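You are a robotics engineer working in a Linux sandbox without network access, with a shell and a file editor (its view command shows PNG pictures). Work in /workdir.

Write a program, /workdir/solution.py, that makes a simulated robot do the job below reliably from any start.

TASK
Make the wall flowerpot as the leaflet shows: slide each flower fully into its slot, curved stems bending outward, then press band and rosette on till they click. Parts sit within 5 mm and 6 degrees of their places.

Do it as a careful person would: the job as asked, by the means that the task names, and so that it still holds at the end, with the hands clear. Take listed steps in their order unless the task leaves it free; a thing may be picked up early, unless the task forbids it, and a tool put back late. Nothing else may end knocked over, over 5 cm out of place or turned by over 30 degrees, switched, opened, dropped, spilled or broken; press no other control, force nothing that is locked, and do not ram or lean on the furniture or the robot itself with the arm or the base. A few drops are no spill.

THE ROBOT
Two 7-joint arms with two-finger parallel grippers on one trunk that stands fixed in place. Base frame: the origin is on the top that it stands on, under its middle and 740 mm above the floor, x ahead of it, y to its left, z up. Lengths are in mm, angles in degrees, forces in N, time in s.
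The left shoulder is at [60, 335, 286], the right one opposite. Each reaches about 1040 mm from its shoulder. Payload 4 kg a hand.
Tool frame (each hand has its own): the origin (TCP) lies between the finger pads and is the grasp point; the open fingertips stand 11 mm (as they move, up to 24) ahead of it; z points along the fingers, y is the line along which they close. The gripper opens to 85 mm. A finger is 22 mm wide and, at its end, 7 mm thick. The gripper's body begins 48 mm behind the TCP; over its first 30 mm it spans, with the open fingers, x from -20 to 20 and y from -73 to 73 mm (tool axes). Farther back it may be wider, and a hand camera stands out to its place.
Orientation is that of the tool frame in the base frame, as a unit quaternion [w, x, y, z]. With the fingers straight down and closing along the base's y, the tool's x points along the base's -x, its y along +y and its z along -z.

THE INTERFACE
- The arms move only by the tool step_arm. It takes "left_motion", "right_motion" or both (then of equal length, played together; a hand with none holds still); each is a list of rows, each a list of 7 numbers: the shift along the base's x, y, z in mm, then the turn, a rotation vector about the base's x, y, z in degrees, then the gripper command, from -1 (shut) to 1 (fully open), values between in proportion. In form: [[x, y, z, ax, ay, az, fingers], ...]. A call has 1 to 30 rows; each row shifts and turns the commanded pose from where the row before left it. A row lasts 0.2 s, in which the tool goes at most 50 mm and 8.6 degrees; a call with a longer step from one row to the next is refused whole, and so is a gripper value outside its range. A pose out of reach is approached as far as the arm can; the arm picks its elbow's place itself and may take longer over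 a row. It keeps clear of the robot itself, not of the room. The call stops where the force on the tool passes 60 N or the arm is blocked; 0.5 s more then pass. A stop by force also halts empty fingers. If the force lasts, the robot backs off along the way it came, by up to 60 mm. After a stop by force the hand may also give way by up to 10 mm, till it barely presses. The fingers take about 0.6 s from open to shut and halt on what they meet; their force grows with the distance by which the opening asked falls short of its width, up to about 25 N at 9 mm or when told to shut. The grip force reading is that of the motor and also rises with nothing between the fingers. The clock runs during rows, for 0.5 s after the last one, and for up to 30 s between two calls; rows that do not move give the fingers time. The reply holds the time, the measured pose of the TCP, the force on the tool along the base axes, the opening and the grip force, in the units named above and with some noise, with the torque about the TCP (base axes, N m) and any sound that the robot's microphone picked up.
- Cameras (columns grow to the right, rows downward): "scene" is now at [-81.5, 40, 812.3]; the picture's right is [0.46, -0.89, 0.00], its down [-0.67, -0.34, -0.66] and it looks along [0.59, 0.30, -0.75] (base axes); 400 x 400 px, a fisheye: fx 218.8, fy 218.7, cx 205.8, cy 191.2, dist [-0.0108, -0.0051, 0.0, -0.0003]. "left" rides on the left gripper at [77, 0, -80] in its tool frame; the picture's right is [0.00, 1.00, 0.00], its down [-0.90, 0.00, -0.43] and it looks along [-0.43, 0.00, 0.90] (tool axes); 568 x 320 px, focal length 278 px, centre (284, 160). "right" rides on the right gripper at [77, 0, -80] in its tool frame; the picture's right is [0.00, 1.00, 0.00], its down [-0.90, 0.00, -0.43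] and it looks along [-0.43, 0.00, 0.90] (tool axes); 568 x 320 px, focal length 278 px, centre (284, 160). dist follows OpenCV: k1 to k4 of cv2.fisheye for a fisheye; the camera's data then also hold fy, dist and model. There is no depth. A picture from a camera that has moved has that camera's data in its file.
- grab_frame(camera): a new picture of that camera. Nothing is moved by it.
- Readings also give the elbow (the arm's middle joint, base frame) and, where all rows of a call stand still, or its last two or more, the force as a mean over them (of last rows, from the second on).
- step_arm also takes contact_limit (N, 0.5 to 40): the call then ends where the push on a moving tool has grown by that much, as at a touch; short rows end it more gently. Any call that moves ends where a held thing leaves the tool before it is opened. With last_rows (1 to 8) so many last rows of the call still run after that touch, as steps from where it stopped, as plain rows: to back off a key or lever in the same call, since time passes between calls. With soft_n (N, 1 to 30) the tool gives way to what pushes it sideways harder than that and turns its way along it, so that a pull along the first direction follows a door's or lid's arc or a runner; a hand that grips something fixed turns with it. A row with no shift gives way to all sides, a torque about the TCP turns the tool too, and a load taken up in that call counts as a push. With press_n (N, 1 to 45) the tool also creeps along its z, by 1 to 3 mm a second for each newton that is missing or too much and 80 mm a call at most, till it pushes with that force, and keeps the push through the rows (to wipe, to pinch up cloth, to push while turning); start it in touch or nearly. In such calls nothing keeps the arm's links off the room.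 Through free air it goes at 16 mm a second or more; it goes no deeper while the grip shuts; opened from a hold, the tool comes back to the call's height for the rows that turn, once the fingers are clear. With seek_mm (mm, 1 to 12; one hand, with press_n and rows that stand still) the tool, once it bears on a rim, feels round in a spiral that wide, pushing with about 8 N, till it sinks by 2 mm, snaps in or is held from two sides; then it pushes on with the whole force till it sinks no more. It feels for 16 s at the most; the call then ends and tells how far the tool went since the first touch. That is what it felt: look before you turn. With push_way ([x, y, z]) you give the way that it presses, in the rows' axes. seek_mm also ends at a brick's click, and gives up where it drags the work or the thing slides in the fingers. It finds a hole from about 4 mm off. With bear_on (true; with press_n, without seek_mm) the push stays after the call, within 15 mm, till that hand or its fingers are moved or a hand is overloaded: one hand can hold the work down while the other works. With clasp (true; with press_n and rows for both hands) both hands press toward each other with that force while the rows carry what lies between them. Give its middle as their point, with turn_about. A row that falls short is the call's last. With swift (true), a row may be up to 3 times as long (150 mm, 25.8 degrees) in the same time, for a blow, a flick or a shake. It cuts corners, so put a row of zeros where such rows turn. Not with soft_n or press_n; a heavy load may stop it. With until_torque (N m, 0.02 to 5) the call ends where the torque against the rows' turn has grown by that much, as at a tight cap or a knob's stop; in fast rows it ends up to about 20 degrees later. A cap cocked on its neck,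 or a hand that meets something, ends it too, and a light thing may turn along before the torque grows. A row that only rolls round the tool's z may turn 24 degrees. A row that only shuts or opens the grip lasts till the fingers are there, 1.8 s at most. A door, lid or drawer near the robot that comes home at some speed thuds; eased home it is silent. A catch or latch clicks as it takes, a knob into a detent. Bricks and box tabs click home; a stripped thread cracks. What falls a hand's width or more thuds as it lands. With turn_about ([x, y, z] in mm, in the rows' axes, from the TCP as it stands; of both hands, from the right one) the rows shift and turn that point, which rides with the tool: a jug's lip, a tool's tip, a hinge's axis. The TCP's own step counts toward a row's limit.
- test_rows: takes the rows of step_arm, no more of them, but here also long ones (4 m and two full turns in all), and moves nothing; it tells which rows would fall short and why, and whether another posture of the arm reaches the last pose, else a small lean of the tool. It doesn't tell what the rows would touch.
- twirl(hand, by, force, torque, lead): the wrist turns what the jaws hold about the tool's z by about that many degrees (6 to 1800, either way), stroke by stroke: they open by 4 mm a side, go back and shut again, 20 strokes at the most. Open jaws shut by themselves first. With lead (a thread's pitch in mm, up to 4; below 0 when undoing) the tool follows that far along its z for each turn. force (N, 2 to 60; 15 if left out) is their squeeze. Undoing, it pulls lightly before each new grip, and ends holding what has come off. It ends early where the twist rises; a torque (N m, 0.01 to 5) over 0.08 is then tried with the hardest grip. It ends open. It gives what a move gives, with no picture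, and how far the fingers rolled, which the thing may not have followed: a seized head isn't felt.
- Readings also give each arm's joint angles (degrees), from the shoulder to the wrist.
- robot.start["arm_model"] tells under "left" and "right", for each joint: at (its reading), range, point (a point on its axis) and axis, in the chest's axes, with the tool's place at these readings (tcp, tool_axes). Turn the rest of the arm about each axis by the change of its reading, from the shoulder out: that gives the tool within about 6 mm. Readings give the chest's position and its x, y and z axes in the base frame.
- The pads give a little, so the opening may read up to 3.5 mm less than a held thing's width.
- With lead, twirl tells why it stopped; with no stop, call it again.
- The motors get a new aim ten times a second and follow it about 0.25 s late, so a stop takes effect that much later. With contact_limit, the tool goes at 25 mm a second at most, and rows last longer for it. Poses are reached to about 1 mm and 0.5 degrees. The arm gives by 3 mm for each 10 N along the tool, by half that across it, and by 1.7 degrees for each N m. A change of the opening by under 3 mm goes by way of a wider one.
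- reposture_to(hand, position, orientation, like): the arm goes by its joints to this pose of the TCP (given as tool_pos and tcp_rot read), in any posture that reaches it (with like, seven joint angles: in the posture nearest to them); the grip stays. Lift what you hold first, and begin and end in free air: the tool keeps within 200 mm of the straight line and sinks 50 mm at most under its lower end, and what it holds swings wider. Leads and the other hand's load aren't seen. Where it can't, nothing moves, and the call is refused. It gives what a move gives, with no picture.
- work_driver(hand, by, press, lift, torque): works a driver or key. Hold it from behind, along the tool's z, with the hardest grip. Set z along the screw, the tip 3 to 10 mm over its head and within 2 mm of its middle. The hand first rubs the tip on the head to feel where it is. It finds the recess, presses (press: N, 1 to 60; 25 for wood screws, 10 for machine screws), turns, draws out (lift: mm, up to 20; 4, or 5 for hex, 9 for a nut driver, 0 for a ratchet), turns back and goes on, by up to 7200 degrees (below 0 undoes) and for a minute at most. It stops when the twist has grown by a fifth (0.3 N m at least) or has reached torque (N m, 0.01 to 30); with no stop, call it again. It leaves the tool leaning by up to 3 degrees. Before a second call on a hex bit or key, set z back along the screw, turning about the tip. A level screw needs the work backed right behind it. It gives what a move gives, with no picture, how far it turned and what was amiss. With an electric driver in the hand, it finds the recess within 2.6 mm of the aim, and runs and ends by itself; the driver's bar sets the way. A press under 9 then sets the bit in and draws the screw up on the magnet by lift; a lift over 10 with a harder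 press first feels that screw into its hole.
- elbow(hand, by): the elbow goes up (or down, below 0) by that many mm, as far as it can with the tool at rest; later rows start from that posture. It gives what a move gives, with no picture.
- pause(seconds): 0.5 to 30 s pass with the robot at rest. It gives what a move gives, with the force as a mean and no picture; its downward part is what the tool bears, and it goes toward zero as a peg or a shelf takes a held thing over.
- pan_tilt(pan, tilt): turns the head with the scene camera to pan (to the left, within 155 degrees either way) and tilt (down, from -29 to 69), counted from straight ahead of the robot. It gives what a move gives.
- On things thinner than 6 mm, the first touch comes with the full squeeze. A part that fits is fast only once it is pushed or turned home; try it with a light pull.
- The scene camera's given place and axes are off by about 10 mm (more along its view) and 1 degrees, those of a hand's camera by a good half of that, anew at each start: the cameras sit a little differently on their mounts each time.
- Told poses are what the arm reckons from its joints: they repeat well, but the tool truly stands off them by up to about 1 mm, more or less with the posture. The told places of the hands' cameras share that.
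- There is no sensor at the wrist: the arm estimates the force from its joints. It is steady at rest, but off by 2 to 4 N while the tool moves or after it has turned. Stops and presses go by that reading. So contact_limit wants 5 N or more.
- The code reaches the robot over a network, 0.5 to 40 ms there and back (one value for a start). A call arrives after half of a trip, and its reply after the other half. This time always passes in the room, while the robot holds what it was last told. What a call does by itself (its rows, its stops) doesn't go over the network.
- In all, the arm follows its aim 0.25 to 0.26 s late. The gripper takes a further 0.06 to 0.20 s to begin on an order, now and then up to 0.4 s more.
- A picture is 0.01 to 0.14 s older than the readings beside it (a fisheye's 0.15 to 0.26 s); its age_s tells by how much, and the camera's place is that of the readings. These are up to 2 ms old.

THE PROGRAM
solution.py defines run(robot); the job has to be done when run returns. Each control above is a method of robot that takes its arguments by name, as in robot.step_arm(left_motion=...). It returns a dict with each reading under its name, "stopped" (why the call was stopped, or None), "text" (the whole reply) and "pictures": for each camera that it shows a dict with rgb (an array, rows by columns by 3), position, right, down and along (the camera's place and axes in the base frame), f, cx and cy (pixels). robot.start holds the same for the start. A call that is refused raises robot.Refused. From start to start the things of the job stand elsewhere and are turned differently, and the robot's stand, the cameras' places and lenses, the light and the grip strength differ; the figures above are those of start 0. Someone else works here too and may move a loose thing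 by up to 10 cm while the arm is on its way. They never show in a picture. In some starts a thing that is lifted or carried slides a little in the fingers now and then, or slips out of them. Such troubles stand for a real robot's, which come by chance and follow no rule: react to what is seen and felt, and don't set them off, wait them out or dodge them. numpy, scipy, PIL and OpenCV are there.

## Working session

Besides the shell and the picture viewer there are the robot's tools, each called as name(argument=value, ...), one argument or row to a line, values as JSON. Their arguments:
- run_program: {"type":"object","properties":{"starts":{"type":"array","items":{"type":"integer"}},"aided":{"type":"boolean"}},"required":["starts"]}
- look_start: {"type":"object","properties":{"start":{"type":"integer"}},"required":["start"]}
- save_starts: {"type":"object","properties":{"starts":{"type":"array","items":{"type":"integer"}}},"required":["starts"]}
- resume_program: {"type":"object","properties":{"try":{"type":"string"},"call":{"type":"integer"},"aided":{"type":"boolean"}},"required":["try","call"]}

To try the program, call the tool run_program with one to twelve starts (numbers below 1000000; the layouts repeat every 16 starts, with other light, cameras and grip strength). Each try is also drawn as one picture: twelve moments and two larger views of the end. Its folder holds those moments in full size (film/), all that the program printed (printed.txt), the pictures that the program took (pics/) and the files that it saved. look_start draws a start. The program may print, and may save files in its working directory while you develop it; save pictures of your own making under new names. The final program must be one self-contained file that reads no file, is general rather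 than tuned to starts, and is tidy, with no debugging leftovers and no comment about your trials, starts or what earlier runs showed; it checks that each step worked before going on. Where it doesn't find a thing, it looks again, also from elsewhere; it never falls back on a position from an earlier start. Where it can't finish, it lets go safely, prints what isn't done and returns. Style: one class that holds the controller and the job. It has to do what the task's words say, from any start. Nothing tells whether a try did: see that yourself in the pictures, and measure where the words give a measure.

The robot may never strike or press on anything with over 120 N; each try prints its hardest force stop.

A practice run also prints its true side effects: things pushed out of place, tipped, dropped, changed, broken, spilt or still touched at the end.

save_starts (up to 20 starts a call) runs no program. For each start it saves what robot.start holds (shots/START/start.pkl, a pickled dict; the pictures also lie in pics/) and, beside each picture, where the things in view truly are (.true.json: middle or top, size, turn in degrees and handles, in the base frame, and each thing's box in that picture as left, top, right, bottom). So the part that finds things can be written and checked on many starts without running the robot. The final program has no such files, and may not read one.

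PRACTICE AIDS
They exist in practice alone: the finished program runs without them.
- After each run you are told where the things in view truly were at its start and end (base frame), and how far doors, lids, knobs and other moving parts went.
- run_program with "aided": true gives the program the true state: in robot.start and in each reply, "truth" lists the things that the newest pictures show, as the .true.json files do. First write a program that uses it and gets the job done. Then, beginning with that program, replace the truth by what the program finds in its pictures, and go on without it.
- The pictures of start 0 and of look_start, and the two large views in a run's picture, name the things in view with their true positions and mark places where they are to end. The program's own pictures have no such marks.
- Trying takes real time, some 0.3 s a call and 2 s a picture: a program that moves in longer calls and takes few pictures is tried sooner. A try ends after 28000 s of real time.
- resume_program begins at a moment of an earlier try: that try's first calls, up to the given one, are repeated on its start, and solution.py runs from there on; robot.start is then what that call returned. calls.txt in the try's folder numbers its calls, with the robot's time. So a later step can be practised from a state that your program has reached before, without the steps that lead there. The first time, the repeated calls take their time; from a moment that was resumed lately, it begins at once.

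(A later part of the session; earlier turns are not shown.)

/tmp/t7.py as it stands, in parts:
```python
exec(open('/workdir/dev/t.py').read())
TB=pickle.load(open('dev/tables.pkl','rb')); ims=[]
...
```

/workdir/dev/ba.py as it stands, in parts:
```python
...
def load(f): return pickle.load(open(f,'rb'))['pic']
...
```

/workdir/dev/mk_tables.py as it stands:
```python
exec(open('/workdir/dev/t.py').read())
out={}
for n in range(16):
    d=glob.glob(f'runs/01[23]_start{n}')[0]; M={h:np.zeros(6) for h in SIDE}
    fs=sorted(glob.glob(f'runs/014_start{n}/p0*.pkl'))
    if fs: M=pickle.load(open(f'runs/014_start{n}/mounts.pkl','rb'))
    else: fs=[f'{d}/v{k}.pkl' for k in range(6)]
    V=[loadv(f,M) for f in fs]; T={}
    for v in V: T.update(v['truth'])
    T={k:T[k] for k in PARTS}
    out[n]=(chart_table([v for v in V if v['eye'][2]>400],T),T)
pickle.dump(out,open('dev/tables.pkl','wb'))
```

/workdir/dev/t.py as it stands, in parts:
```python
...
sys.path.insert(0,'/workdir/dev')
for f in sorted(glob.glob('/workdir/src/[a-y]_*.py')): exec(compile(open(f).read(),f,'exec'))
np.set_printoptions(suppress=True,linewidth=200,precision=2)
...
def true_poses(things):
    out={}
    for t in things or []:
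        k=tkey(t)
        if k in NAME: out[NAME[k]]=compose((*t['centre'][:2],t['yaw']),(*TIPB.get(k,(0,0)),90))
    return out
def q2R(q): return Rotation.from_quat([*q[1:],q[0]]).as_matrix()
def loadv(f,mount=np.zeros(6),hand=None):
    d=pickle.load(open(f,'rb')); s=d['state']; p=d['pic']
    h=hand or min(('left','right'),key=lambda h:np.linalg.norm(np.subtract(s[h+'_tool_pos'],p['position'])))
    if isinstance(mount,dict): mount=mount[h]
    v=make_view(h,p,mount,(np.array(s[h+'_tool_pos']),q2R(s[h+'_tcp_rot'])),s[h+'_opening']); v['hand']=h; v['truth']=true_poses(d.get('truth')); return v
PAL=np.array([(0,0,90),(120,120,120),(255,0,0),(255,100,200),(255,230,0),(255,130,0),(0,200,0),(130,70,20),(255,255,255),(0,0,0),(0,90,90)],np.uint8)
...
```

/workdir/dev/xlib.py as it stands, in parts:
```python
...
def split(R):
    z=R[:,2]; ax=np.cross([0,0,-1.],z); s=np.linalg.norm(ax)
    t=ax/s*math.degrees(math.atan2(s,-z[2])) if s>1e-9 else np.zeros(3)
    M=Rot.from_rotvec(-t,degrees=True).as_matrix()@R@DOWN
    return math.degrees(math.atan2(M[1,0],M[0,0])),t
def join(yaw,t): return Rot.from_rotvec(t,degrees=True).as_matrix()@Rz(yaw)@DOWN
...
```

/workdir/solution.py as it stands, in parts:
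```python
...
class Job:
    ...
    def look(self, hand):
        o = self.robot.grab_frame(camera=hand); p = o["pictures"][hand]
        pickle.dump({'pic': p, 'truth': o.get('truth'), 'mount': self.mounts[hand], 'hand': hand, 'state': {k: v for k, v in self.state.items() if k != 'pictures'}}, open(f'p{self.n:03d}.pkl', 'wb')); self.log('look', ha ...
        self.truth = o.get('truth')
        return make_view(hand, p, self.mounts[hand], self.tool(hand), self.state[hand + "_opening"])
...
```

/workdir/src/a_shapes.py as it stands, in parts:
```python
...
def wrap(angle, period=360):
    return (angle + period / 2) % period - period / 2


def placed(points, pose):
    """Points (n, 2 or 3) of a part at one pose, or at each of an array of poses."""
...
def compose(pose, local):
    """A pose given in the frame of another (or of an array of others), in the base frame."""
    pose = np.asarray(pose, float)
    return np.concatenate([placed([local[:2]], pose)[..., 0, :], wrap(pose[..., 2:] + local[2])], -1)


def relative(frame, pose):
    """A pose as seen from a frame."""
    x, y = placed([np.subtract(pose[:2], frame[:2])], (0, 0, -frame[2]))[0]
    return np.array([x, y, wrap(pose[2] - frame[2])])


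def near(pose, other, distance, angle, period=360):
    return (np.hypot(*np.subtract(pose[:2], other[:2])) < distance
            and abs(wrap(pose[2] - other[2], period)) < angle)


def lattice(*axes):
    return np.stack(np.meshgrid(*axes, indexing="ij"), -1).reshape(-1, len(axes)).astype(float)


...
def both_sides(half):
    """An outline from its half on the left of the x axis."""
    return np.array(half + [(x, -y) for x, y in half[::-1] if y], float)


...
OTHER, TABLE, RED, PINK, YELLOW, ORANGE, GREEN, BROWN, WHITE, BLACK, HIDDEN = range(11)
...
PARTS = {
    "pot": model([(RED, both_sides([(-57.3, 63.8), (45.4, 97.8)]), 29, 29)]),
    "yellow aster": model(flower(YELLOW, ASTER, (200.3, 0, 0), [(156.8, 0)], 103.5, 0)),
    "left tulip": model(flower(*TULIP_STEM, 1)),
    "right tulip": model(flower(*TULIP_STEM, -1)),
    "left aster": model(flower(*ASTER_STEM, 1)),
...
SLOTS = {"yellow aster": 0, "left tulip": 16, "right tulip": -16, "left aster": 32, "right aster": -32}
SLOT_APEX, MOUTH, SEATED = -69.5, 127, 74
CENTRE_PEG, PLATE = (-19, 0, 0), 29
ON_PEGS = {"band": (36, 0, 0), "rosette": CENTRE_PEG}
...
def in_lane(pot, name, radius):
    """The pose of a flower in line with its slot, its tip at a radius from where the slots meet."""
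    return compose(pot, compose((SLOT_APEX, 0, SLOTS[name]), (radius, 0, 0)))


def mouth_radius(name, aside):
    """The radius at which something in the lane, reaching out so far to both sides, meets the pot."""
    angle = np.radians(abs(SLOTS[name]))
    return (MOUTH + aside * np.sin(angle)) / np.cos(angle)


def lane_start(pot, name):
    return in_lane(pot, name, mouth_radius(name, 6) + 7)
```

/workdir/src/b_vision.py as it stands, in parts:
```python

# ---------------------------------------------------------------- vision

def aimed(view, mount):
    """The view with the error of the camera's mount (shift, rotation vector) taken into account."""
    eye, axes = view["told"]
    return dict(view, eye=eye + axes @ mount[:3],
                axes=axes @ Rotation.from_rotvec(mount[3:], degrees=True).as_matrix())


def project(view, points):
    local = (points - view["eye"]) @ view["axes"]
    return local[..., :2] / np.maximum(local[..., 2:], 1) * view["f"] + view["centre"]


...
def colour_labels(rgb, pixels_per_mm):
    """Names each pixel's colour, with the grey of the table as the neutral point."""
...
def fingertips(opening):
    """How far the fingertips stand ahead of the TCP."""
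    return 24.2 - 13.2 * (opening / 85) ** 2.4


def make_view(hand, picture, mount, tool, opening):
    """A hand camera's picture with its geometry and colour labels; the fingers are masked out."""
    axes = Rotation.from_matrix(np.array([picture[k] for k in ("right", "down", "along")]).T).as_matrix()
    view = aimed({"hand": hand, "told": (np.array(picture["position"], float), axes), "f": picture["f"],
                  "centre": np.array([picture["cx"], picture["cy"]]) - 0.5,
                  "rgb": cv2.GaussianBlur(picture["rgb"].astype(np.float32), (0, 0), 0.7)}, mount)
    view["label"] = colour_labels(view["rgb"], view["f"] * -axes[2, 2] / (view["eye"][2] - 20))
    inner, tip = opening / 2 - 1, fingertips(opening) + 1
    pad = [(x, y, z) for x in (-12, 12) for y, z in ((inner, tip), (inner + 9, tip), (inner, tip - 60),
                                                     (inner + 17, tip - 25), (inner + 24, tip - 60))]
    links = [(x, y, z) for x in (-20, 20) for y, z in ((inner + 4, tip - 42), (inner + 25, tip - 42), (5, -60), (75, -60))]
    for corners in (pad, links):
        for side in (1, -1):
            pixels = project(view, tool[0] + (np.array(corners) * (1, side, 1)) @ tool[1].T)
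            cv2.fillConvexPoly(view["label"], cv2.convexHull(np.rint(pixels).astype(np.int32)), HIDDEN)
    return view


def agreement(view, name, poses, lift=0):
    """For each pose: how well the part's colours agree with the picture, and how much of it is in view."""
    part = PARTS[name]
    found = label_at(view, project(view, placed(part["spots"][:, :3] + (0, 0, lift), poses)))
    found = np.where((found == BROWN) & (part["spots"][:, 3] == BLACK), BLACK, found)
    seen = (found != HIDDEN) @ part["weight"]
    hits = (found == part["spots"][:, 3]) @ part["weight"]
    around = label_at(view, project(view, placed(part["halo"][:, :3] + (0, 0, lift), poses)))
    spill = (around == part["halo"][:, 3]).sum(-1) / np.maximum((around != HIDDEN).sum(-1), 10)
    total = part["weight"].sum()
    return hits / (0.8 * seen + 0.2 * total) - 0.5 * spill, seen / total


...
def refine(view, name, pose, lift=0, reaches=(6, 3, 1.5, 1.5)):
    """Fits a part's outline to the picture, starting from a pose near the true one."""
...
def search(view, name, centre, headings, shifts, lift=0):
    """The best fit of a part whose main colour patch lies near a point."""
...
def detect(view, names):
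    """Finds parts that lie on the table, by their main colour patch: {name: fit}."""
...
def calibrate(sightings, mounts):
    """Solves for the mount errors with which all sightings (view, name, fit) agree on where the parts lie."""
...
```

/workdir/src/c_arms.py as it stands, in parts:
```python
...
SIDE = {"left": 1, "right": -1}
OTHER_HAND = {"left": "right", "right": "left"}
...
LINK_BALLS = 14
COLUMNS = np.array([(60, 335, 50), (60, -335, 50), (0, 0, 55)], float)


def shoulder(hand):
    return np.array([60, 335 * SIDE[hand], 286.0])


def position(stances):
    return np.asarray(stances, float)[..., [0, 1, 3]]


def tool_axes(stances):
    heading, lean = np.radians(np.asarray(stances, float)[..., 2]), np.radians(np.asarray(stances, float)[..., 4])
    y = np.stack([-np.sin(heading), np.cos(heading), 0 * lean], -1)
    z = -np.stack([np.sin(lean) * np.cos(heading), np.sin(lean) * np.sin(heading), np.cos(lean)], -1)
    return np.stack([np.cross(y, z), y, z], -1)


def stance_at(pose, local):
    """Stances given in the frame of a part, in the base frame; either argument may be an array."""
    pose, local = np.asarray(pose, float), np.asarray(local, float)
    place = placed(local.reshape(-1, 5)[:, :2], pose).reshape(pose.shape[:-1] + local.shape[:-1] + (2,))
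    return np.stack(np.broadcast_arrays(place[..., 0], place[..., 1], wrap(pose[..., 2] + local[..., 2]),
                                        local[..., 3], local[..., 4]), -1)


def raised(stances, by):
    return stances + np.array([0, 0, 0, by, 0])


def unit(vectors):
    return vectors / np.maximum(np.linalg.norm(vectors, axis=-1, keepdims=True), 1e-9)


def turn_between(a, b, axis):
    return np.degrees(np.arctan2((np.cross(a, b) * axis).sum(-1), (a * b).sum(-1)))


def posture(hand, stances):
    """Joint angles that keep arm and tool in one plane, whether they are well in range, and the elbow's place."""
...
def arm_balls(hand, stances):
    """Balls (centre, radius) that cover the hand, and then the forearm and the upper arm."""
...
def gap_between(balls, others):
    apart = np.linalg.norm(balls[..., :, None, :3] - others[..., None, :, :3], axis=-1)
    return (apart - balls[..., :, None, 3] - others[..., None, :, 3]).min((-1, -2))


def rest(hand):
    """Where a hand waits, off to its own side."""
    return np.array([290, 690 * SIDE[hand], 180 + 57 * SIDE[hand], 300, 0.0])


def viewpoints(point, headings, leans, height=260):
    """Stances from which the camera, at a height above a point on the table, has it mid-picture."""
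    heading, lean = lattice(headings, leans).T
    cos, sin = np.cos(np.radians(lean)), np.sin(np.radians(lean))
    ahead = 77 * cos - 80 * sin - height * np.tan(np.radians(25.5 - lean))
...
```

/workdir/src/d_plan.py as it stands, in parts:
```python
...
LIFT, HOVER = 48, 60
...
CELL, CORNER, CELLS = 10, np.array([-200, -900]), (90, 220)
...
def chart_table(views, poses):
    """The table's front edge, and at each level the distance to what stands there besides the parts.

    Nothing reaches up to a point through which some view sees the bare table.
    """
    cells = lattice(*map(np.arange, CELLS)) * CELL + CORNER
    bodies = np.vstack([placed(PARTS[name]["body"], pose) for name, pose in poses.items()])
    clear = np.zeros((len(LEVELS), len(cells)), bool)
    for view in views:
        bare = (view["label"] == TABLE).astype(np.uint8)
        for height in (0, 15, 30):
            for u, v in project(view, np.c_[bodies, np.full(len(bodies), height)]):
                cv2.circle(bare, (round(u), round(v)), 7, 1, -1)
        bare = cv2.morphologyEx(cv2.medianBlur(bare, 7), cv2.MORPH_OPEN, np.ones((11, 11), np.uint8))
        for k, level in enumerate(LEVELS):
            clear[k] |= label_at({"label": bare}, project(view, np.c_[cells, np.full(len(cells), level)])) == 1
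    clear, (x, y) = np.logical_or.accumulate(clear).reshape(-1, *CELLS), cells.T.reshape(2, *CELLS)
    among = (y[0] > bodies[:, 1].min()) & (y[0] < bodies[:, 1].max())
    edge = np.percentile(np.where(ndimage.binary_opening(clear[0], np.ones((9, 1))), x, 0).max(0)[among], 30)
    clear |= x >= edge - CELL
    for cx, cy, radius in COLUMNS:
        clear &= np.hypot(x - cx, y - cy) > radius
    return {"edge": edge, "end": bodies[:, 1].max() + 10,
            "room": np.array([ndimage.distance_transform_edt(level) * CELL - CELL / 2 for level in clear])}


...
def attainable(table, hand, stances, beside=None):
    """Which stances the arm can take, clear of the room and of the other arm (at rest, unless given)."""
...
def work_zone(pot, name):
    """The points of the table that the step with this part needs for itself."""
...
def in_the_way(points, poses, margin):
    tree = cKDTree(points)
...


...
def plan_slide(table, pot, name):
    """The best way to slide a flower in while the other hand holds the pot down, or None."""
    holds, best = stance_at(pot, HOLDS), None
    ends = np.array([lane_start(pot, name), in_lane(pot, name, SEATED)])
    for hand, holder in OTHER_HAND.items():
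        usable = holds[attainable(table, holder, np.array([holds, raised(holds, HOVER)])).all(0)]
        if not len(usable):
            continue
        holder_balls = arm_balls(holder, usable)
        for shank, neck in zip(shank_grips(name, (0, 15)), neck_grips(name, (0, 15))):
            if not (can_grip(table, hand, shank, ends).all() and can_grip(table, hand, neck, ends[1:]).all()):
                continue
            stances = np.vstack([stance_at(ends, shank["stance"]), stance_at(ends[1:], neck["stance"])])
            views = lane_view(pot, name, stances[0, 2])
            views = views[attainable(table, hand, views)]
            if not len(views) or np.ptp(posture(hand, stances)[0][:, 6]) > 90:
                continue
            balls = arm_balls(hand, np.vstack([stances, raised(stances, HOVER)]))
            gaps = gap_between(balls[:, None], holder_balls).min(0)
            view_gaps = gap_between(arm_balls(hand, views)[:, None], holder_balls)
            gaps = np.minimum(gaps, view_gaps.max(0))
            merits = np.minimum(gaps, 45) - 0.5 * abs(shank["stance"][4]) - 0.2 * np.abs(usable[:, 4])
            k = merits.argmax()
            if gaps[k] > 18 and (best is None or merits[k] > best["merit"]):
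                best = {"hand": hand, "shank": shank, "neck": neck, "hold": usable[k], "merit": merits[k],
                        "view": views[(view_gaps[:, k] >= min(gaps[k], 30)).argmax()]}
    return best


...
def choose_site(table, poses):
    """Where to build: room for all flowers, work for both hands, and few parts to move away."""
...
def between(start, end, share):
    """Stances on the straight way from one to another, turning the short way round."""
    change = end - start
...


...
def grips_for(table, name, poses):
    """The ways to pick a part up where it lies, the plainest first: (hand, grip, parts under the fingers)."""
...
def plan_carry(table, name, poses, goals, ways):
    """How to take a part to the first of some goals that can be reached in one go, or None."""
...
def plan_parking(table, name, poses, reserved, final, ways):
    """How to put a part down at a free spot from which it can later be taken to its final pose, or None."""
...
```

View /tmp/m.png

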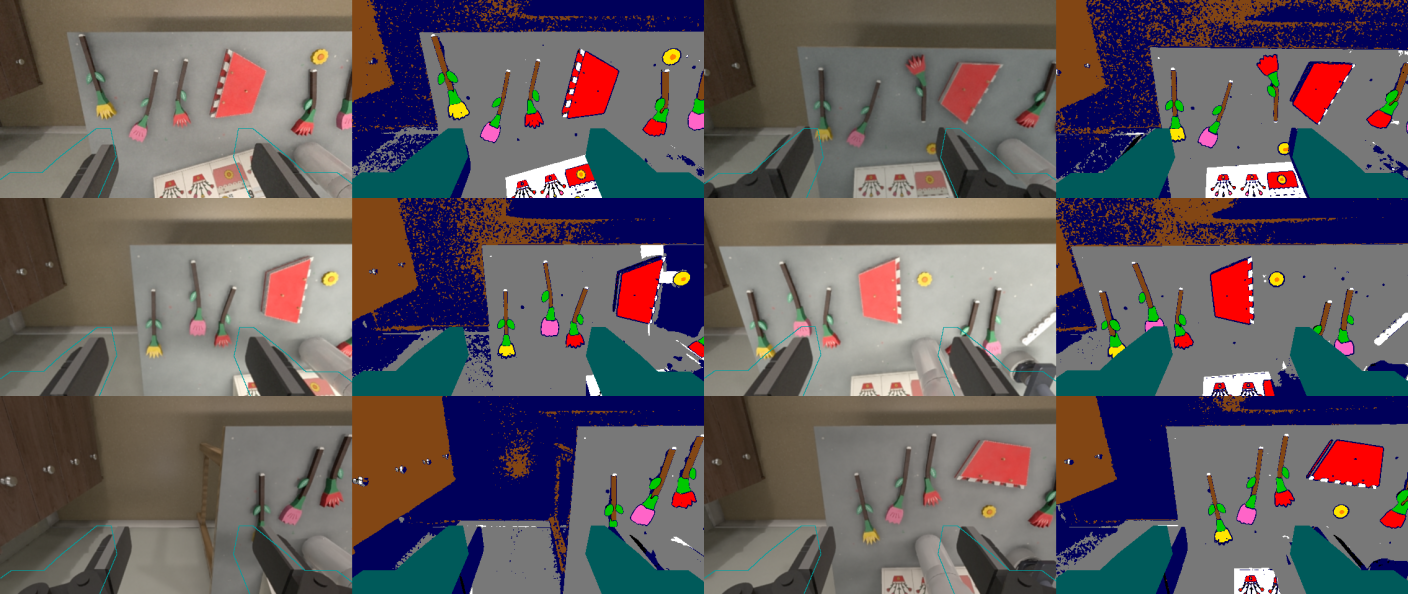

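```bash
cd /workdir; python - <<'E'
s=open('src/b_vision.py').read()
a=s.index('def make_view'); b=s.index('def agreement')
s=s[:a]+'''def hiding(view, solids):
    """The view with all that lies behind some convex solids (arrays of points) marked as hidden."""
    label = view["label"].copy()
    for points in solids:
        if ((points - view["eye"]) @ view["axes"][:, 2]).min() > 10:
            cv2.fillConvexPoly(label, cv2.convexHull(np.rint(project(view, points)).astype(np.int32)), HIDDEN)
    return dict(view, label=label)


def make_view(shot, mount):
    """A hand camera's picture with its geometry and colour labels; the robot itself is masked out."""
    picture, (tcp, tool), opening = shot["picture"], shot["tool"], shot["opening"]
    axes = Rotation.from_matrix(np.array([picture[k] for k in ("right", "down", "along")]).T).as_matrix()
    view = aimed({"hand": shot["hand"], "told": (np.array(picture["position"], float), axes), "f": picture["f"],
                  "centre": np.array([picture["cx"], picture["cy"]]) - 0.5,
                  "rgb": cv2.GaussianBlur(picture["rgb"].astype(np.float32), (0, 0), 0.7)}, mount)
    view["label"] = colour_labels(view["rgb"], view["f"] * -axes[2, 2] / (view["eye"][2] - 20))
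    inner, tip = opening / 2 - 1, fingertips(opening) + 1
    pad = [(x, y, z) for x in (-12, 12) for y, z in ((inner, tip), (inner + 9, tip), (inner, tip - 60),
                                                     (inner + 17, tip - 25), (inner + 24, tip - 60))]
    links = [(x, y, z) for x in (-20, 20) for y, z in ((inner + 4, tip - 42), (inner + 25, tip - 42), (5, -60), (70, -60))]
    fingers = [tcp + (np.array(corners) * (1, side, 1)) @ tool.T for corners in (pad, links) for side in (1, -1)]
    sphere = unit(lattice(*[(-1, -0.4, 0.4, 1)] * 3))
    return hiding(view, fingers + [ball[:3] + ball[3] * sphere for ball in shot["robot"]])


'''+s[b:]
open('src/b_vision.py','w').write(s)

s=open('src/c_arms.py').read()
a=s.index('def unit('); b=s.index('def turn_between')
u=s[a:b]; s=s[:a]+s[b:]
s=s.replace("COLUMNS = np.array([(60, 335, 50), (60, -335, 50), (0, 0, 55)], float)","COLUMNS = np.array([(60, 335, 50), (60, -335, 50), (0, 0, 55)], float)\nCOLUMN_BALLS = np.array([(x, y, z, radius) for x, y, radius in COLUMNS for z in range(20, 290, 40)])")
open('src/c_arms.py','w').write(s)
s=open('src/a_shapes.py').read()
s=s.replace("def lattice(",u+"def lattice(")
open('src/a_shapes.py','w').write(s)

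s=open('src/d_plan.py').read()
s=s.replace("    clear |= x >= edge - CELL\n","    end = bodies[:, 1].max() + 10\n    clear |= (x >= edge - CELL) | ((y > end) & (x > 100))\n").replace('"end": bodies[:, 1].max() + 10,','"end": end,')
s=s.replace("view_gaps = gap_between(arm_balls(hand, views)[:, None], holder_balls)","view_gaps = gap_between(arm_balls(hand, views)[:, None],\n                                    np.concatenate([holder_balls, arm_balls(holder, raised(usable, HOVER))], 1))")
open('src/d_plan.py','w').write(s)

s=open('dev/t.py').read()
a=s.index('def loadv'); b=s.index('PAL=')
s=s[:a]+'''def loadv(f,mount=None,hand=None):
    d=pickle.load(open(f,'rb'))
    if 'shot' in d: shot=d['shot']
    else:
        s=d['state']; p=d['pic']; h=hand or min(('left','right'),key=lambda h:np.linalg.norm(np.subtract(s[h+'_tool_pos'],p['position'])))
        B=[COLUMN_BALLS]+[np.c_[np.linspace(shoulder(k),s[k+'_elbow'],7),np.full(7,56)] for k in SIDE]
        shot=dict(hand=h,picture=p,tool=(np.array(s[h+'_tool_pos']),q2R(s[h+'_tcp_rot'])),opening=s[h+'_opening'],robot=np.vstack(B))
    if mount is None: mount=d.get('mount',np.zeros(6))
    if isinstance(mount,dict): mount=mount[shot['hand']]
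    v=make_view(shot,mount); v['truth']=true_poses(d.get('truth')); v['d']=d; return v
'''+s[b:]
s=s.replace("[a-y]_*.py","[a-d]_*.py")
open('dev/t.py','w').write(s)
E
cat > src/e_job.py <<'E'


# ---------------------------------------------------------------- the job

ORDER = list(PARTS)
SURVEY = {"left": (160, 480, 800), "right": (-480, -160, 160)}


class Florist:
    """Drives the robot through the leaflet's steps, looking before and after each of them."""

    def __init__(self, robot):
        self.robot, self.state = robot, robot.start
        self.aim = {hand: self.tool(hand) for hand in SIDE}
        self.stance = dict.fromkeys(SIDE)
        self.fingers = dict.fromkeys(SIDE, 1.0)
        self.mounts = {hand: np.zeros(6) for hand in SIDE}
        self.poses, self.clicked = {}, set()
        self.table = self.site = None
        self.clicks = 0

    # ------------------------------------------------------------ moving

    def tool(self, hand):
        w, x, y, z = self.state[hand + "_tcp_rot"]
        return np.array(self.state[hand + "_tool_pos"], float), Rotation.from_quat([x, y, z, w]).as_matrix()

    def command(self, hand, stance, control, **arguments):
        """Makes a call that takes a hand to a stance; tells whether it ran to its end."""
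        self.state = control(**arguments)
        self.clicks += self.state["text"].lower().count("click")
        if self.state["stopped"] or "press_n" in arguments:
            self.aim[hand] = self.tool(hand)
            x, y, z = self.aim[hand][0]
            self.stance[hand] = np.array([x, y, stance[2], z, stance[4]])
        else:
            self.aim[hand], self.stance[hand] = (position(stance), tool_axes(stance)), np.array(stance)
        return not self.state["stopped"]

    def swing(self, hand, stance):
        """Goes to a stance by the joints, in the planned posture."""
        x, y, z, w = Rotation.from_matrix(tool_axes(stance)).as_quat().tolist()
        return self.command(hand, stance, self.robot.reposture_to, hand=hand, position=position(stance).tolist(),
                            orientation=[w, x, y, z], like=np.clip(posture(hand, stance)[0], -174, 174).tolist())

    def move(self, hand, stance, step=30, **options):
        """Goes straight to a stance."""
        shift = position(stance) - self.aim[hand][0]
        turn = Rotation.from_matrix(tool_axes(stance) @ self.aim[hand][1].T).as_rotvec(degrees=True)
        count = min(30, int(max(np.linalg.norm(shift) / step, np.linalg.norm(turn) / 5)) + 1)
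        rows = [[*(shift / count).tolist(), *(turn / count).tolist(), self.fingers[hand]]] * count
        return self.command(hand, stance, self.robot.step_arm, **{hand + "_motion": rows}, **options)

    def stay(self, hand, rows=1, **options):
        return self.command(hand, self.stance[hand], self.robot.step_arm,
                            **{hand + "_motion": [[0] * 6 + [self.fingers[hand]]] * rows}, **options)

    def set_fingers(self, hand, opening):
        order = float(np.clip(opening / 42.5 - 1, -1, 1))
        if order != self.fingers[hand]:
            self.fingers[hand] = order
            self.stay(hand)

    def rise(self, hand):
        """Takes a hand that is low straight up, above all parts."""
        if self.stance[hand][3] < 85:
            self.move(hand, raised(self.stance[hand], HOVER))

    def retire(self, hand):
        if self.stance[hand] is None or not np.allclose(self.stance[hand], rest(hand)):
            self.swing(hand, rest(hand))

    # ------------------------------------------------------------ seeing

    def shoot(self, hand):
        other = OTHER_HAND[hand]
        balls = [COLUMN_BALLS, arm_balls(hand, self.stance[hand])[-LINK_BALLS // 2:], arm_balls(other, self.stance[other])]
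        return {"hand": hand, "picture": self.robot.grab_frame(camera=hand)["pictures"][hand], "tool": self.tool(hand),
                "opening": self.state[hand + "_opening"], "robot": np.vstack(balls)}

    def look(self, hand):
        return make_view(self.shoot(hand), self.mounts[hand])

    def solid(self, name, pose, lift=0):
        """The points around a part, for masking what it hides."""
        outline = placed(PARTS[name]["body"] if name != "pot" else POT_OUTLINE, pose)
        return np.vstack([np.c_[outline, np.full(len(outline), lift + z)] for z in (0, PARTS[name]["top"])])

    def level(self, name):
        """The height at which a part lies."""
        on_pot = name in ON_PEGS and near(self.poses[name], compose(self.poses["pot"], ON_PEGS[name]), 25, 360)
        return PLATE if on_pot else 0

    def sight(self, view, name):
        """Fits a part near where it is believed to be; tells whether it is there."""
        if name == "pot":
            covers = [self.solid(n, self.poses[n], PLATE) for n in ON_PEGS if self.level(n)]
        else:
            covers = [self.solid("pot", self.poses["pot"])] if name in SLOTS else []
        fit = follow(hiding(view, covers), name, self.poses[name], self.level(name))
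        if is_sound(fit):
            self.poses[name] = fit["pose"]
        return is_sound(fit)

    def notice(self, view, name):
        """Takes note of parts that have moved; tells whether the one looked for was among them."""
        found = False
        for other, fit in detect(view, ORDER).items():
            if other == name and fit["seen"] > 0.7 and fit["score"] > LEAST_SCORE.get(name, 0.65):
                self.poses[name], found = fit["pose"], True
            elif fit["seen"] > 0.9 and fit["score"] > 0.8 and not near(fit["pose"], self.poses[other], 12, 360):
                self.poses[other] = fit["pose"]
        return found

    def inspect(self, hand, name, towards, height=260):
        """Looks at a part from above, from the posture nearest to a stance; tells whether it was seen there."""
        middle = placed([PARTS[name]["body"].mean(0)], self.poses[name])[0]
        stances = viewpoints(middle, towards[2] + np.arange(0, 360, 20), (15, 0, 30, -15), height)
        stances = stances[attainable(self.table, hand, stances)]
        if not len(stances):
            return False
        self.retire(OTHER_HAND[hand])
        turn = np.abs(posture(hand, stances)[0][:, 6] - posture(hand, towards)[0][6])
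        self.swing(hand, stances[(turn + 2 * np.abs(stances[:, 4] - 15)).argmin()])
        self.set_fingers(hand, 85)
        view = self.look(hand)
        seen = self.sight(view, name)
        self.notice(view, None if seen else name)
        return seen or self.sight(view, name)

    def find(self, hand, name, towards):
        """Finds a part again: where it was, then from higher up and other sides, then all over the table."""
        turned = towards + (0, 0, 90, 0, 0)
        if not (self.inspect(hand, name, towards) or self.inspect(hand, name, turned, 380)
                or any(self.notice(make_view(shot, self.mounts[shot["hand"]]), name) for shot in self.scan(0))
                or any(self.notice(make_view(shot, self.mounts[shot["hand"]]), name) for shot in self.scan(110))):
            raise RuntimeError(f"the {name} is nowhere to be seen")

    def scan(self, shift, hands=SIDE):
        """Yields pictures from high up that together cover the table."""
        for hand in hands:
            self.retire(OTHER_HAND[hand])
            self.set_fingers(hand, 85)
            for y in SURVEY[hand]:
                self.swing(hand, np.array([370, y + shift * SIDE[hand] * np.sign(335 - abs(y)) * -1, 180, 420, 5]))
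                yield self.shoot(hand)

    def sightings(self, shots):
        views = [make_view(shot, self.mounts[shot["hand"]]) for shot in shots]
        return [(view, name, fit) for view in views for name, fit in detect(view, ORDER).items()
                if fit["seen"] > 0.6 and fit["score"] > LEAST_SCORE.get(name, 0.65)]

    def circle_round(self, hand, sightings):
        """Pictures of one part from several sides, which reveal how the camera sits on its mount."""
        rings = []
        for _, name, fit in sightings:
            ring = viewpoints(placed([PARTS[name]["body"].mean(0)], fit["pose"])[0], np.arange(0, 360, 15), [15], 280)
            joints, fine, _ = posture(hand, ring)
            fine &= (ring[:, 0] > 150) & (gap_between(arm_balls(hand, ring),
                                                      arm_balls(OTHER_HAND[hand], rest(OTHER_HAND[hand]))) > 30)
            if name not in ON_PEGS and fine.sum() > 3:
                rings.append((fine.sum() + 2 * (name == "pot"), ring[fine][np.argsort(joints[fine, 6])]))
        ring = max(rings, key=lambda entry: entry[0])[1] if rings else []
        for k in np.linspace(1, len(ring) - 2, 4).round().astype(int) if rings else []:
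            self.swing(hand, ring[k])
            yield self.shoot(hand)

    def survey(self):
        """Calibrates both hand cameras, finds all parts and charts the table."""
        high, close = [], []
        for hand in SIDE:
            high += self.scan(0, [hand])
            close += self.circle_round(hand, self.sightings(high))
        for _ in range(2):
            sightings = self.sightings(high + close)
            self.mounts = calibrate([s for s in sightings if s[1] != "rosette" and s[2]["score"] > 0.7], self.mounts)
        for shift in (110, -110, None):
            for _, name, fit in sorted(self.sightings(high + close), key=lambda s: s[2]["score"] - 0.1 * s[2]["spread"]):
                self.poses[name] = fit["pose"]
            if len(self.poses) == len(PARTS):
                break
            if shift is None:
                raise RuntimeError("not found: " + ", ".join(name for name in ORDER if name not in self.poses))
            high += self.scan(shift)
        self.table = chart_table([make_view(shot, self.mounts[shot["hand"]]) for shot in high], self.poses)

    # ------------------------------------------------------------ handling

    def take(self, hand, name, grip):
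        """From above the part, closes the fingers on it where it lies; tells whether they hold it."""
        pose = self.poses[name]
        self.swing(hand, raised(stance_at(pose, grip["stance"]), HOVER))
        if not (self.sight(self.look(hand), name) and near(self.poses[name], pose, 15, 10, PERIOD.get(name, 360))):
            return False
        stance = stance_at(self.poses[name], grip["stance"])
        self.set_fingers(hand, grip["opening"])
        self.move(hand, raised(stance, 26))
        if self.move(hand, stance, contact_limit=8):
            self.set_fingers(hand, 0)
            if self.holds(hand, grip):
                return True
        self.release(hand, grip)
        return False

    def holds(self, hand, grip):
        return abs(self.state[hand + "_opening"] - grip["width"]) < 4.5

    def release(self, hand, grip):
        self.set_fingers(hand, grip["opening"])
        self.rise(hand)
        self.set_fingers(hand, 85)

    def carry(self, name, plan):
        """Picks a part up and takes it along the planned way; tells whether it is still held at its end."""
        hand, grip, way = plan["hand"], plan["grip"], plan["way"]
        planned = self.poses[name]
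        self.find(hand, name, way[0])
        if not (near(self.poses[name], planned, 12, 8, PERIOD.get(name, 360)) and self.take(hand, name, grip)):
            return False
        self.move(hand, raised(self.stance[hand], way[0, 3] - self.stance[hand][3]), 12)
        for start, end in zip(way, way[1:]):
            count = int(np.ceil(max(np.hypot(*(end - start)[:2]) / 130, abs(wrap(end[2] - start[2])) / 45)))
            for stance in between(start, end, np.arange(1, count + 1) / max(count, 1)):
                if self.holds(hand, grip):
                    self.swing(hand, stance)
                    self.poses[name] = compose(self.stance[hand][:3], relative(grip["stance"], (0, 0, 0)))
        if not self.holds(hand, grip):
            self.release(hand, grip)
            self.find(hand, name, self.stance[hand])
            return False
        return True

    def put_down(self, name, plan):
        hand, grip = plan["hand"], plan["grip"]
        stance = stance_at(plan["goal"], grip["stance"])
        self.move(hand, raised(stance, 0.5), contact_limit=8)
        self.release(hand, grip)
        self.poses[name] = plan["goal"]
        self.find(hand, name, stance)

    def hold_pot(self, hand, stance):
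        """Presses the pot down with the fingertips and keeps it so; tells whether that worked."""
        pose = self.poses["pot"]
        self.set_fingers(hand, 60)
        self.swing(hand, raised(stance, HOVER))
        if not (self.sight(self.look(hand), "pot") and near(self.poses["pot"], pose, 8, 5)):
            return False
        self.move(hand, raised(stance, 12))
        self.move(hand, raised(stance, -2), 2, contact_limit=6)
        self.stay(hand, 6, press_n=18, push_way=[0, 0, -1], bear_on=True)
        return abs(self.stance[hand][3] - stance[3]) < 5

    def offset(self, name):
        """A flower's tip along and across its slot from where it belongs, and its turn."""
        return relative(in_lane(self.poses["pot"], name, SEATED), self.poses[name])

    def is_seated(self, name):
        along, across, turn = self.offset(name)
        return abs(along) < 2.5 and abs(across) < 4 and abs(turn) < 4.5

    def is_lined_up(self, name):
        along, across, turn = self.offset(name)
        return -6 < along < mouth_radius(name, 6) - SEATED + 22 and abs(across) < 10 and abs(turn) < 7

    def watch_lane(self, name, plan):
        """Measures the pot and the flower in its lane; tells whether both are as the plan expects."""
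        hand, pot = plan["hand"], self.poses["pot"]
        if not np.allclose(self.stance[hand], plan["view"]):
            self.swing(hand, plan["view"])
        self.set_fingers(hand, 85)
        view = self.look(hand)
        return (self.sight(view, "pot") and self.sight(view, name) and near(self.poses["pot"], pot, 10, 5)
                and self.is_lined_up(name))

    def slide_in(self, name):
        """One hand holds the pot down while the other slides the flower along the table into its slot."""
        plan = plan_slide(self.table, self.poses["pot"], name)
        if plan is None:
            raise RuntimeError(f"the hands can't get at the slot of the {name}")
        hand, holder = plan["hand"], OTHER_HAND[plan["hand"]]
        self.retire(holder)
        as_planned = self.watch_lane(name, plan) and self.hold_pot(holder, plan["hold"])
        for pushes in range(4):
            as_planned = as_planned and self.watch_lane(name, plan)
            if not as_planned or self.is_seated(name) or pushes == 3:
                break
            radius = SEATED + self.offset(name)[0]
            deepest = mouth_radius(name, 14) + 14 - plan["shank"]["at"]
            grip = plan["shank"] if radius > deepest + 8 and pushes == 0 else plan["neck"]
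            if self.take(hand, name, grip):
                pot, stance = self.poses["pot"], grip["stance"]
                if grip is plan["shank"]:
                    self.move(hand, raised(stance_at(in_lane(pot, name, radius), stance), 0.3), 3)
                    goal = raised(stance_at(in_lane(pot, name, max(deepest, SEATED - OVERTRAVEL)), stance), 0.3)
                else:
                    push = in_lane(pot, name, SEATED - OVERTRAVEL) - in_lane(pot, name, radius)
                    goal = self.stance[hand] + (*push[:2], 0, 0, 0)
                start = self.stance[hand]
                self.move(hand, goal, 2.5, contact_limit=12)
                self.poses[name] = in_lane(pot, name, radius - np.hypot(*(self.stance[hand] - start)[:2]))
                self.release(hand, grip)
        self.rise(holder)
        self.retire(holder)
        if not as_planned:
            self.find(hand, "pot", plan["view"])
            self.find(hand, name, plan["view"])

    def press_on(self, name, plan):
        """Sets the band or the rosette, held above the pot, on its pegs and presses till it clicks."""
        hand, grip = plan["hand"], plan["grip"]
        view = self.look(hand)
        lift = self.tool(hand)[0][2] - grip["stance"][3]
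        fit = follow(view, name, self.poses[name], lift)
        pot_seen = self.sight(hiding(view, [self.solid(name, fit["pose"], lift)]), "pot")
        goal = compose(self.poses["pot"], ON_PEGS[name])
        goal[2] = fit["pose"][2] + wrap(goal[2] - fit["pose"][2], PERIOD.get(name, 360))
        x, y, _ = self.tool(hand)[0]
        held = np.r_[relative(fit["pose"], (x, y, self.stance[hand][2])), grip["stance"][3:]]
        stance = raised(stance_at(goal, held), PLATE)
        clicks = self.clicks
        self.move(hand, raised(stance, 13))
        self.move(hand, raised(stance, 0), 1, contact_limit=8)
        self.stay(hand, 10, press_n=25, push_way=[0, 0, -1])
        self.release(hand, grip)
        self.poses[name] = goal
        self.clicked.add(name)
        self.find(hand, name, stance)

    # ------------------------------------------------------------ the steps

    def goal(self, name):
        if name == "pot":
            return self.site
        return lane_start(self.poses["pot"], name) if name in SLOTS else compose(self.poses["pot"], ON_PEGS[name])

    def is_done(self, name):
        if name == "pot":
            return near(self.poses["pot"], self.site, 8, 3) or any(map(self.is_seated, SLOTS))
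        return self.is_seated(name) if name in SLOTS else name in self.clicked

    def put_aside(self, name, ways=None):
        """Moves a part to a spot that no step before its own needs, and from which a hand can bring it on."""
        pot = self.poses["pot"] if self.is_done("pot") else self.site
        reserved = [work_zone(pot, step) for step in ORDER[:ORDER.index(name)]]
        final = pot if name == "pot" else lane_start(pot, name) if name in SLOTS else compose(pot, ON_PEGS[name])
        plan = plan_parking(self.table, name, self.poses, reserved, final, grips_for(self.table, name, self.poses))
        if plan is None:
            raise RuntimeError(f"there is no way to move the {name}")
        if self.carry(name, plan):
            self.put_down(name, plan)

    def advance(self, name):
        """Does the next thing that the step with this part needs."""
        loose = {other: self.poses[other] for other in ORDER[1:] if other != name and not self.is_done(other)}
        blocking = in_the_way(work_zone(self.site if name == "pot" else self.poses["pot"], name), loose, 8)
        if blocking and name not in ON_PEGS:
            return self.put_aside(blocking[0])
        if name in SLOTS and self.is_lined_up(name):
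            return self.slide_in(name)
        plan = plan_carry(self.table, name, self.poses, [self.goal(name)], grips_for(self.table, name, self.poses))
        if plan is None:
            return self.put_aside(name)
        if self.carry(name, plan):
            self.press_on(name, plan) if name in ON_PEGS else self.put_down(name, plan)

    def build(self):
        self.survey()
        self.site = choose_site(self.table, self.poses)
        for _ in range(30):
            name = next((name for name in ORDER if not self.is_done(name)), None)
            if name is None:
                break
            self.advance(name)
        for hand in SIDE:
            self.retire(hand)


def run(robot):
    Florist(robot).build()
E
cat >> src/b_vision.py <<'E'


def follow(view, name, pose, lift=0):
    """The best fit of a part that is expected within some 15 mm and 10 degrees of a pose."""
    centre = placed([PARTS[name]["anchor"]], pose)[0]
    fits = [refine(view, name, pose, lift),
            search(view, name, centre, pose[2] + np.arange(-12, 13, 3), np.arange(-16, 17, 4), lift)]
    return fits[fits[1]["score"] > fits[0]["score"] + 0.04]


def is_sound(fit):
    return fit["score"] > 0.5 and fit["seen"] > 0.2 and fit["spread"] < 1.5
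E
python - <<'E'
s=open('/workdir/src/b_vision.py').read()
s=s.replace("return fits[fits[1][\"score\"] > fits[0][\"score\"] + 0.04]","return fits[1] if fits[1][\"score\"] > fits[0][\"score\"] + 0.04 else fits[0]")
s=s.replace("# ---------------------------------------------------------------- vision\n","# ---------------------------------------------------------------- vision\n\nLEAST_SCORE = {\"band\": 0.42, \"rosette\": 0.75}\n\n")
open('/workdir/src/b_vision.py','w').write(s)
s=open('/workdir/src/a_shapes.py').read()
s=s.replace("CENTRE_PEG, PLATE =","OVERTRAVEL = 3\nPERIOD = {\"rosette\": 36}\nPOT_OUTLINE = both_sides([(-58, 64), (58, 102.5)])\nCENTRE_PEG, PLATE =")
open('/workdir/src/a_shapes.py','w').write(s)
E
cat > dev/dbg.py <<'E'


# ---- practice-only logging
import pickle, time, traceback
_f = open('log.txt', 'w'); _n = [0, 0]; _depth = [0]
def _fmt(x):
    if isinstance(x, np.ndarray): return '[' + ' '.join(f'{v:.1f}' for v in x.ravel()[:15]) + ']'
    if isinstance(x, (float, np.floating)): return f'{x:.2f}'
    if isinstance(x, dict): return '{' + ' '.join(f'{k}={_fmt(v)}' for k, v in x.items() if k in ('hand', 'goal', 'stance', 'grip', 'hold', 'merit', 'pose', 'score', 'seen', 'spread', 'crowding', 'left', 'right')) + '}'
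    return str(x)
def LOG(*a): print('  ' * _depth[0] + ' '.join(map(_fmt, a)), file=_f, flush=True)
class _R:
    def __init__(s, r): s.r = r; s.start = r.start; s.Refused = r.Refused; s.truth = None
    def __getattr__(s, k):
        def call(**kw):
            try: o = getattr(s.r, k)(**kw)
            except s.r.Refused as e: LOG('REFUSED', k, kw.get('position'), e); raise
            _n[1] += 1
            if k == 'grab_frame': s.truth = o.get('truth'); return o
            h = kw.get('hand') or ('left' if 'left_motion' in kw else 'right')
            ex = {q: v for q, v in o.items() if q not in s.start and q != 'truth' and 'mean force' not in q}
            LOG('.', _n[1], k[:4], h[0], o['clock'], o[h + '_tool_pos'], 'F', o[h + '_wrist_force'], 'op', o[h + '_opening'], *[f'{q}={v}' for q, v in kw.items() if q in ('contact_limit', 'press_n', 'seek_mm')], *(['STOP', o['stopped']] if o['stopped'] else []), *([str(ex)] if ex else []))
            return o
        return call
def _trace(name):
    g = getattr(Florist, name)
    def w(self, *a, **k):
        LOG('>', name, *a); _depth[0] += 1
        if name == 'advance': pickle.dump({q: v for q, v in self.__dict__.items() if q not in ('robot', 'state')}, open(f'state{_n[1]}.pkl', 'wb')); LOG('@call', _n[1])
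        try: r = g(self, *a, **k)
        finally: _depth[0] -= 1
        if r is not None: LOG('<', name, r)
        if name == 'survey': LOG('mounts', self.mounts, 'edge', self.table['edge'], *[f'{k} {_fmt(v)}' for k, v in self.poses.items()])
        if name == 'watch_lane': LOG('OFFSET', a[0], self.offset(a[0]), 'pot', self.poses['pot'])
        return r
    setattr(Florist, name, w)
for _k in 'survey find take carry put_down hold_pot watch_lane slide_in press_on put_aside advance final_look press_home scan_for'.split():
    if hasattr(Florist, _k): _trace(_k)
_shoot = Florist.shoot
def _s(self, hand):
    shot = _shoot(self, hand); nm = f'p{_n[0]:03d}'; _n[0] += 1
    pickle.dump({'shot': shot, 'mount': self.mounts[hand], 'truth': self.robot.truth, 'poses': dict(self.poses)}, open(nm + '.pkl', 'wb')); LOG('pic', nm, hand)
    return shot
Florist.shoot = _s
_follow = follow
def follow(view, name, pose, lift=0, *a, **k):
    f = _follow(view, name, pose, lift, *a, **k); LOG('fit', name, f, 'moved', relative(pose, f['pose']), 'lift', float(lift)); return f
_run = run
def run(robot):
    try: _run(_R(robot))
    except Exception: LOG(traceback.format_exc()); print(traceback.format_exc()[-500:])
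E
cat > dev/mk.sh <<'E'
cd /workdir; cat src/[a-e]_*.py > final.py; cat final.py dev/dbg.py $1 > solution.py; python -m py_compile solution.py
E
sh dev/mk.sh; python dev/mk_tables.py; rm -f /tmp/sites.pkl; timeout 500 python /tmp/t7.py
```

```text
0 0.9 9 p/l P:rt/l ya/l lt/l rt/l la/l20 ra/l-20 b/l r/l
1 0.5 9 p/l12 P:la/l ya/l20 lt/l rt/l la/l ra/l-20 b/l-20 r/l
2 1.2 9 P:r/r-20 p/r ya/l lt/l rt/l la/l ra/l b/l r/r-20
3 2.7 12 P:lt/r P:ra/r20 p/l P:b/l ya/l lt/l R:rt/l20 rt/r20 la/l ra/r20 b/l r/l
4 1.3 9 p/l ya/l P:r/r lt/l! rt/l-20 la/l ra/l b/l r/r
5 2.7 13 R:p/l p/l12 P:rt/l P:la/l ya/l R:lt/r lt/l rt/l la/l ra/l-20 R:b/l b/l20 r/l20
6 2.5 12 P:lt/r P:ra/l-20 p/l P:b/l ya/l lt/r20 R:rt/l-20 rt/r-20 la/l ra/r20 b/l r/l-20
7 1.2 11 P:lt/r P:ra/l-20 p/l12 P:b/l ya/l lt/l rt/l20 la/l ra/r-20 b/l-20 r/l20
8 1.3 11 P:lt/r p/l P:b/l ya/l lt/r rt/l-20 la/l R:ra/l ra/r-20 b/r r/r20
9 1.7 12 P:r/l p/l-12 P:la/l ya/l R:lt/l lt/l rt/l la/l ra/l-20 R:b/r b/l20 r/l20
10 1.5 10 P:lt/l P:ra/r p/l ya/l lt/l rt/l la/l-20 ra/r b/l r/r
11 1.4 11 P:rt/l P:la/l R:p/l-12 p/l12 ya/l lt/l-20 rt/l la/l ra/l20 b/l r/l20
12 2.3 12 P:lt/l P:b/l p/l12 ya/l P:ra/r lt/l rt/l la/l-20 ra/r b/l R:r/r-20 r/l-20
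13 1.2 11 p/l P:rt/l P:la/l ya/l20 lt/l rt/l la/l R:ra/l-20 ra/l20 b/l r/l
14 2.1 11 p/l-12 P:rt/l ya/l R:lt/r lt/l rt/l la/l R:ra/l ra/l b/l20 r/l20
15 1.5 11 P:lt/r P:ra/l p/l12 P:b/l-20 ya/l lt/r rt/l20! la/l ra/r b/l-20 r/l20
```

run_program(
  starts=[2,0],
  aided=true,
)

```text
start 2: the program ran to its end; ended at 0 s after 0 calls; force stops 0; side effects: none; picture: runs/015_start2/film.png
truly, at the start (base frame, mm): slotted flowerpot middle [347.0, 164.0, 19.0], turned 81.0 degrees; aster stem middle [322.0, 332.0, 11.0], turned 85.0 degrees; tulip stem middle [301.0, -102.0, 11.0], turned 89.0 degrees; aster stem middle [201.0, 546.0, 11.0], turned 99.0 degrees; tulip stem middle [278.0, 445.0, 11.0], turned 85.0 degrees; aster stem middle [246.0, -9.0, 11.0], turned 98.0 degrees; scalloped rim band middle [287.0, -286.0, 6.0], turned 72.0 degrees; foam rosette middle [195.0, 150.0, 8.0], turned -37.0 degrees
truly, at the end (base frame, mm): slotted flowerpot middle [347.0, 164.0, 19.0], turned 81.0 degrees; aster stem middle [322.0, 332.0, 11.0], turned 85.0 degrees; tulip stem middle [301.0, -102.0, 11.0], turned 89.0 degrees; aster stem middle [201.0, 546.0, 11.0], turned 99.0 degrees; tulip stem middle [278.0, 445.0, 11.0], turned 85.0 degrees; aster stem middle [246.0, -9.0, 11.0], turned 98.0 degrees; scalloped rim band middle [287.0, -286.0, 6.0], turned 72.0 degrees; foam rosette middle [195.0, 150.0, 8.0], turned -37.0 degrees
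n self.command(hand, stance, self.robot.reposture_to, hand=hand, position=position(stance).tolist(),
           ~~~~~~~~~~~~^^^^^^^^^^^^^^^^^^^^^^^^^^^^^^^^^^^^^^^^^^^^^^^^^^^^^^^^^^^^^^^^^^^^^^^^^^^^^^^^^^^^^^
                        orientation=[w, x, y, z], like=np.clip(posture(hand, stance)[0], -174, 174).tolist())
                        ^^^^^^^^^^^^^^^^^^^^^^^^^^^^^^^^^^^^^^^^^^^^^^^^^^^^^^^^^^^^^^^^^^^^^^^^^^^^^^^^^^^^^
TypeError: Florist.command() got multiple values for argument 'hand'

start 0: the program ran to its end; ended at 0 s after 0 calls; force stops 0; side effects: none; picture: runs/015_start0/film.png
truly, at the start (base frame, mm): slotted flowerpot middle [338.0, 402.0, 19.0], turned -101.0 degrees; tulip stem middle [255.0, 77.0, 11.0], turned 91.0 degrees; aster stem middle [219.0, 803.0, 11.0], turned 84.0 degrees; tulip stem middle [265.0, 688.0, 11.0], turned 93.0 degrees; aster stem middle [177.0, 194.0, 11.0], turned 78.0 degrees; scalloped rim band middle [190.0, -67.0, 6.0], turned 123.0 degrees; foam rosette middle [303.0, -6.0, 8.0], turned 7.0 degrees; folded white t-shirt middle [301.0, -325.0, 30.0], turned 91.0 degrees; folded blue t-shirt middle [306.0, -319.0, 10.0], turned 89.0 degrees
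truly, at the end (base frame, mm): slotted flowerpot middle [338.0, 402.0, 19.0], turned -101.0 degrees; tulip stem middle [255.0, 77.0, 11.0], turned 91.0 degrees; aster stem middle [219.0, 803.0, 11.0], turned 84.0 degrees; tulip stem middle [265.0, 688.0, 11.0], turned 93.0 degrees; aster stem middle [177.0, 194.0, 11.0], turned 78.0 degrees; scalloped rim band middle [190.0, -67.0, 6.0], turned 123.0 degrees; foam rosette middle [303.0, -6.0, 8.0], turned 7.0 degrees; folded white t-shirt middle [301.0, -325.0, 30.0], turned 91.0 degrees; folded blue t-shirt middle [306.0, -319.0, 10.0], turned 89.0 degrees
n self.command(hand, stance, self.robot.reposture_to, hand=hand, position=position(stance).tolist(),
           ~~~~~~~~~~~~^^^^^^^^^^^^^^^^^^^^^^^^^^^^^^^^^^^^^^^^^^^^^^^^^^^^^^^^^^^^^^^^^^^^^^^^^^^^^^^^^^^^^^
                        orientation=[w, x, y, z], like=np.clip(posture(hand, stance)[0], -174, 174).tolist())
                        ^^^^^^^^^^^^^^^^^^^^^^^^^^^^^^^^^^^^^^^^^^^^^^^^^^^^^^^^^^^^^^^^^^^^^^^^^^^^^^^^^^^^^
TypeError: Florist.command() got multiple values for argument 'hand'
```

```bash
cd /workdir; sed -i 's/def command(self, hand, stance, control, \*\*arguments)/def command(self, hand, stance, control, \/, **arguments)/' src/e_job.py; sed -i 's/print(traceback.format_exc()\[-500:\])/print("EXC", traceback.format_exc()[-150:])/' dev/dbg.py; sh dev/mk.sh
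```

```text
(no output)
```

run_program(
  starts=[2,0],
  aided=true,
)

```text
start 2: the program ran to its end; ended at 137 s after 41 calls; force stops 0; side effects: wp badge is still touched; picture: runs/016_start2/film.png
truly, at the start (base frame, mm): slotted flowerpot middle [347.0, 164.0, 19.0], turned 81.0 degrees; aster stem middle [322.0, 332.0, 11.0], turned 85.0 degrees; tulip stem middle [301.0, -102.0, 11.0], turned 89.0 degrees; aster stem middle [201.0, 546.0, 11.0], turned 99.0 degrees; tulip stem middle [278.0, 445.0, 11.0], turned 85.0 degrees; aster stem middle [246.0, -9.0, 11.0], turned 98.0 degrees; scalloped rim band middle [287.0, -286.0, 6.0], turned 72.0 degrees; foam rosette middle [195.0, 150.0, 8.0], turned -37.0 degrees
truly, at the end (base frame, mm): slotted flowerpot middle [347.0, 164.0, 19.0], turned 81.0 degrees; aster stem middle [322.0, 332.0, 11.0], turned 85.0 degrees; tulip stem middle [301.0, -102.0, 11.0], turned 89.0 degrees; aster stem middle [201.0, 546.0, 11.0], turned 99.0 degrees; tulip stem middle [278.0, 445.0, 11.0], turned 85.0 degrees; aster stem middle [246.0, -9.0, 11.0], turned 98.0 degrees; scalloped rim band middle [287.0, -286.0, 6.0], turned 72.0 degrees; foam rosette middle [178.0, 223.0, 84.0], turned -39.0 degrees; leaflet middle [-128.0, 282.0, 133.0], turned 91.0 degrees
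EXC ~~~~~~~~~~~~^^
Refused: it found no way there; nothing moved

start 0: the program ran to its end; ended at 297 s after 112 calls; force stops 0; side effects: wp pot on the floor; picture: runs/016_start0/film.png
truly, at the start (base frame, mm): slotted flowerpot middle [338.0, 402.0, 19.0], turned -101.0 degrees; tulip stem middle [255.0, 77.0, 11.0], turned 91.0 degrees; aster stem middle [219.0, 803.0, 11.0], turned 84.0 degrees; tulip stem middle [265.0, 688.0, 11.0], turned 93.0 degrees; aster stem middle [177.0, 194.0, 11.0], turned 78.0 degrees; scalloped rim band middle [190.0, -67.0, 6.0], turned 123.0 degrees; foam rosette middle [303.0, -6.0, 8.0], turned 7.0 degrees; folded white t-shirt middle [301.0, -325.0, 30.0], turned 91.0 degrees; folded blue t-shirt middle [306.0, -319.0, 10.0], turned 89.0 degrees
truly, at the end (base frame, mm): slotted flowerpot middle [563.0, 511.0, -721.0], turned -110.0 degrees; aster stem middle [163.0, 484.0, 11.0], turned 16.0 degrees; tulip stem middle [255.0, 77.0, 11.0], turned 91.0 degrees; aster stem middle [249.0, 693.0, 11.0], turned 23.0 degrees; tulip stem middle [447.0, 401.0, 11.0], turned 142.0 degrees; aster stem middle [177.0, 194.0, 11.0], turned 78.0 degrees; scalloped rim band middle [190.0, -67.0, 6.0], turned 123.0 degrees; foam rosette middle [303.0, -6.0, 8.0], turned 7.0 degrees
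EXC ~~~~~~~~~~~~^^
Refused: it found no way there; nothing moved
```

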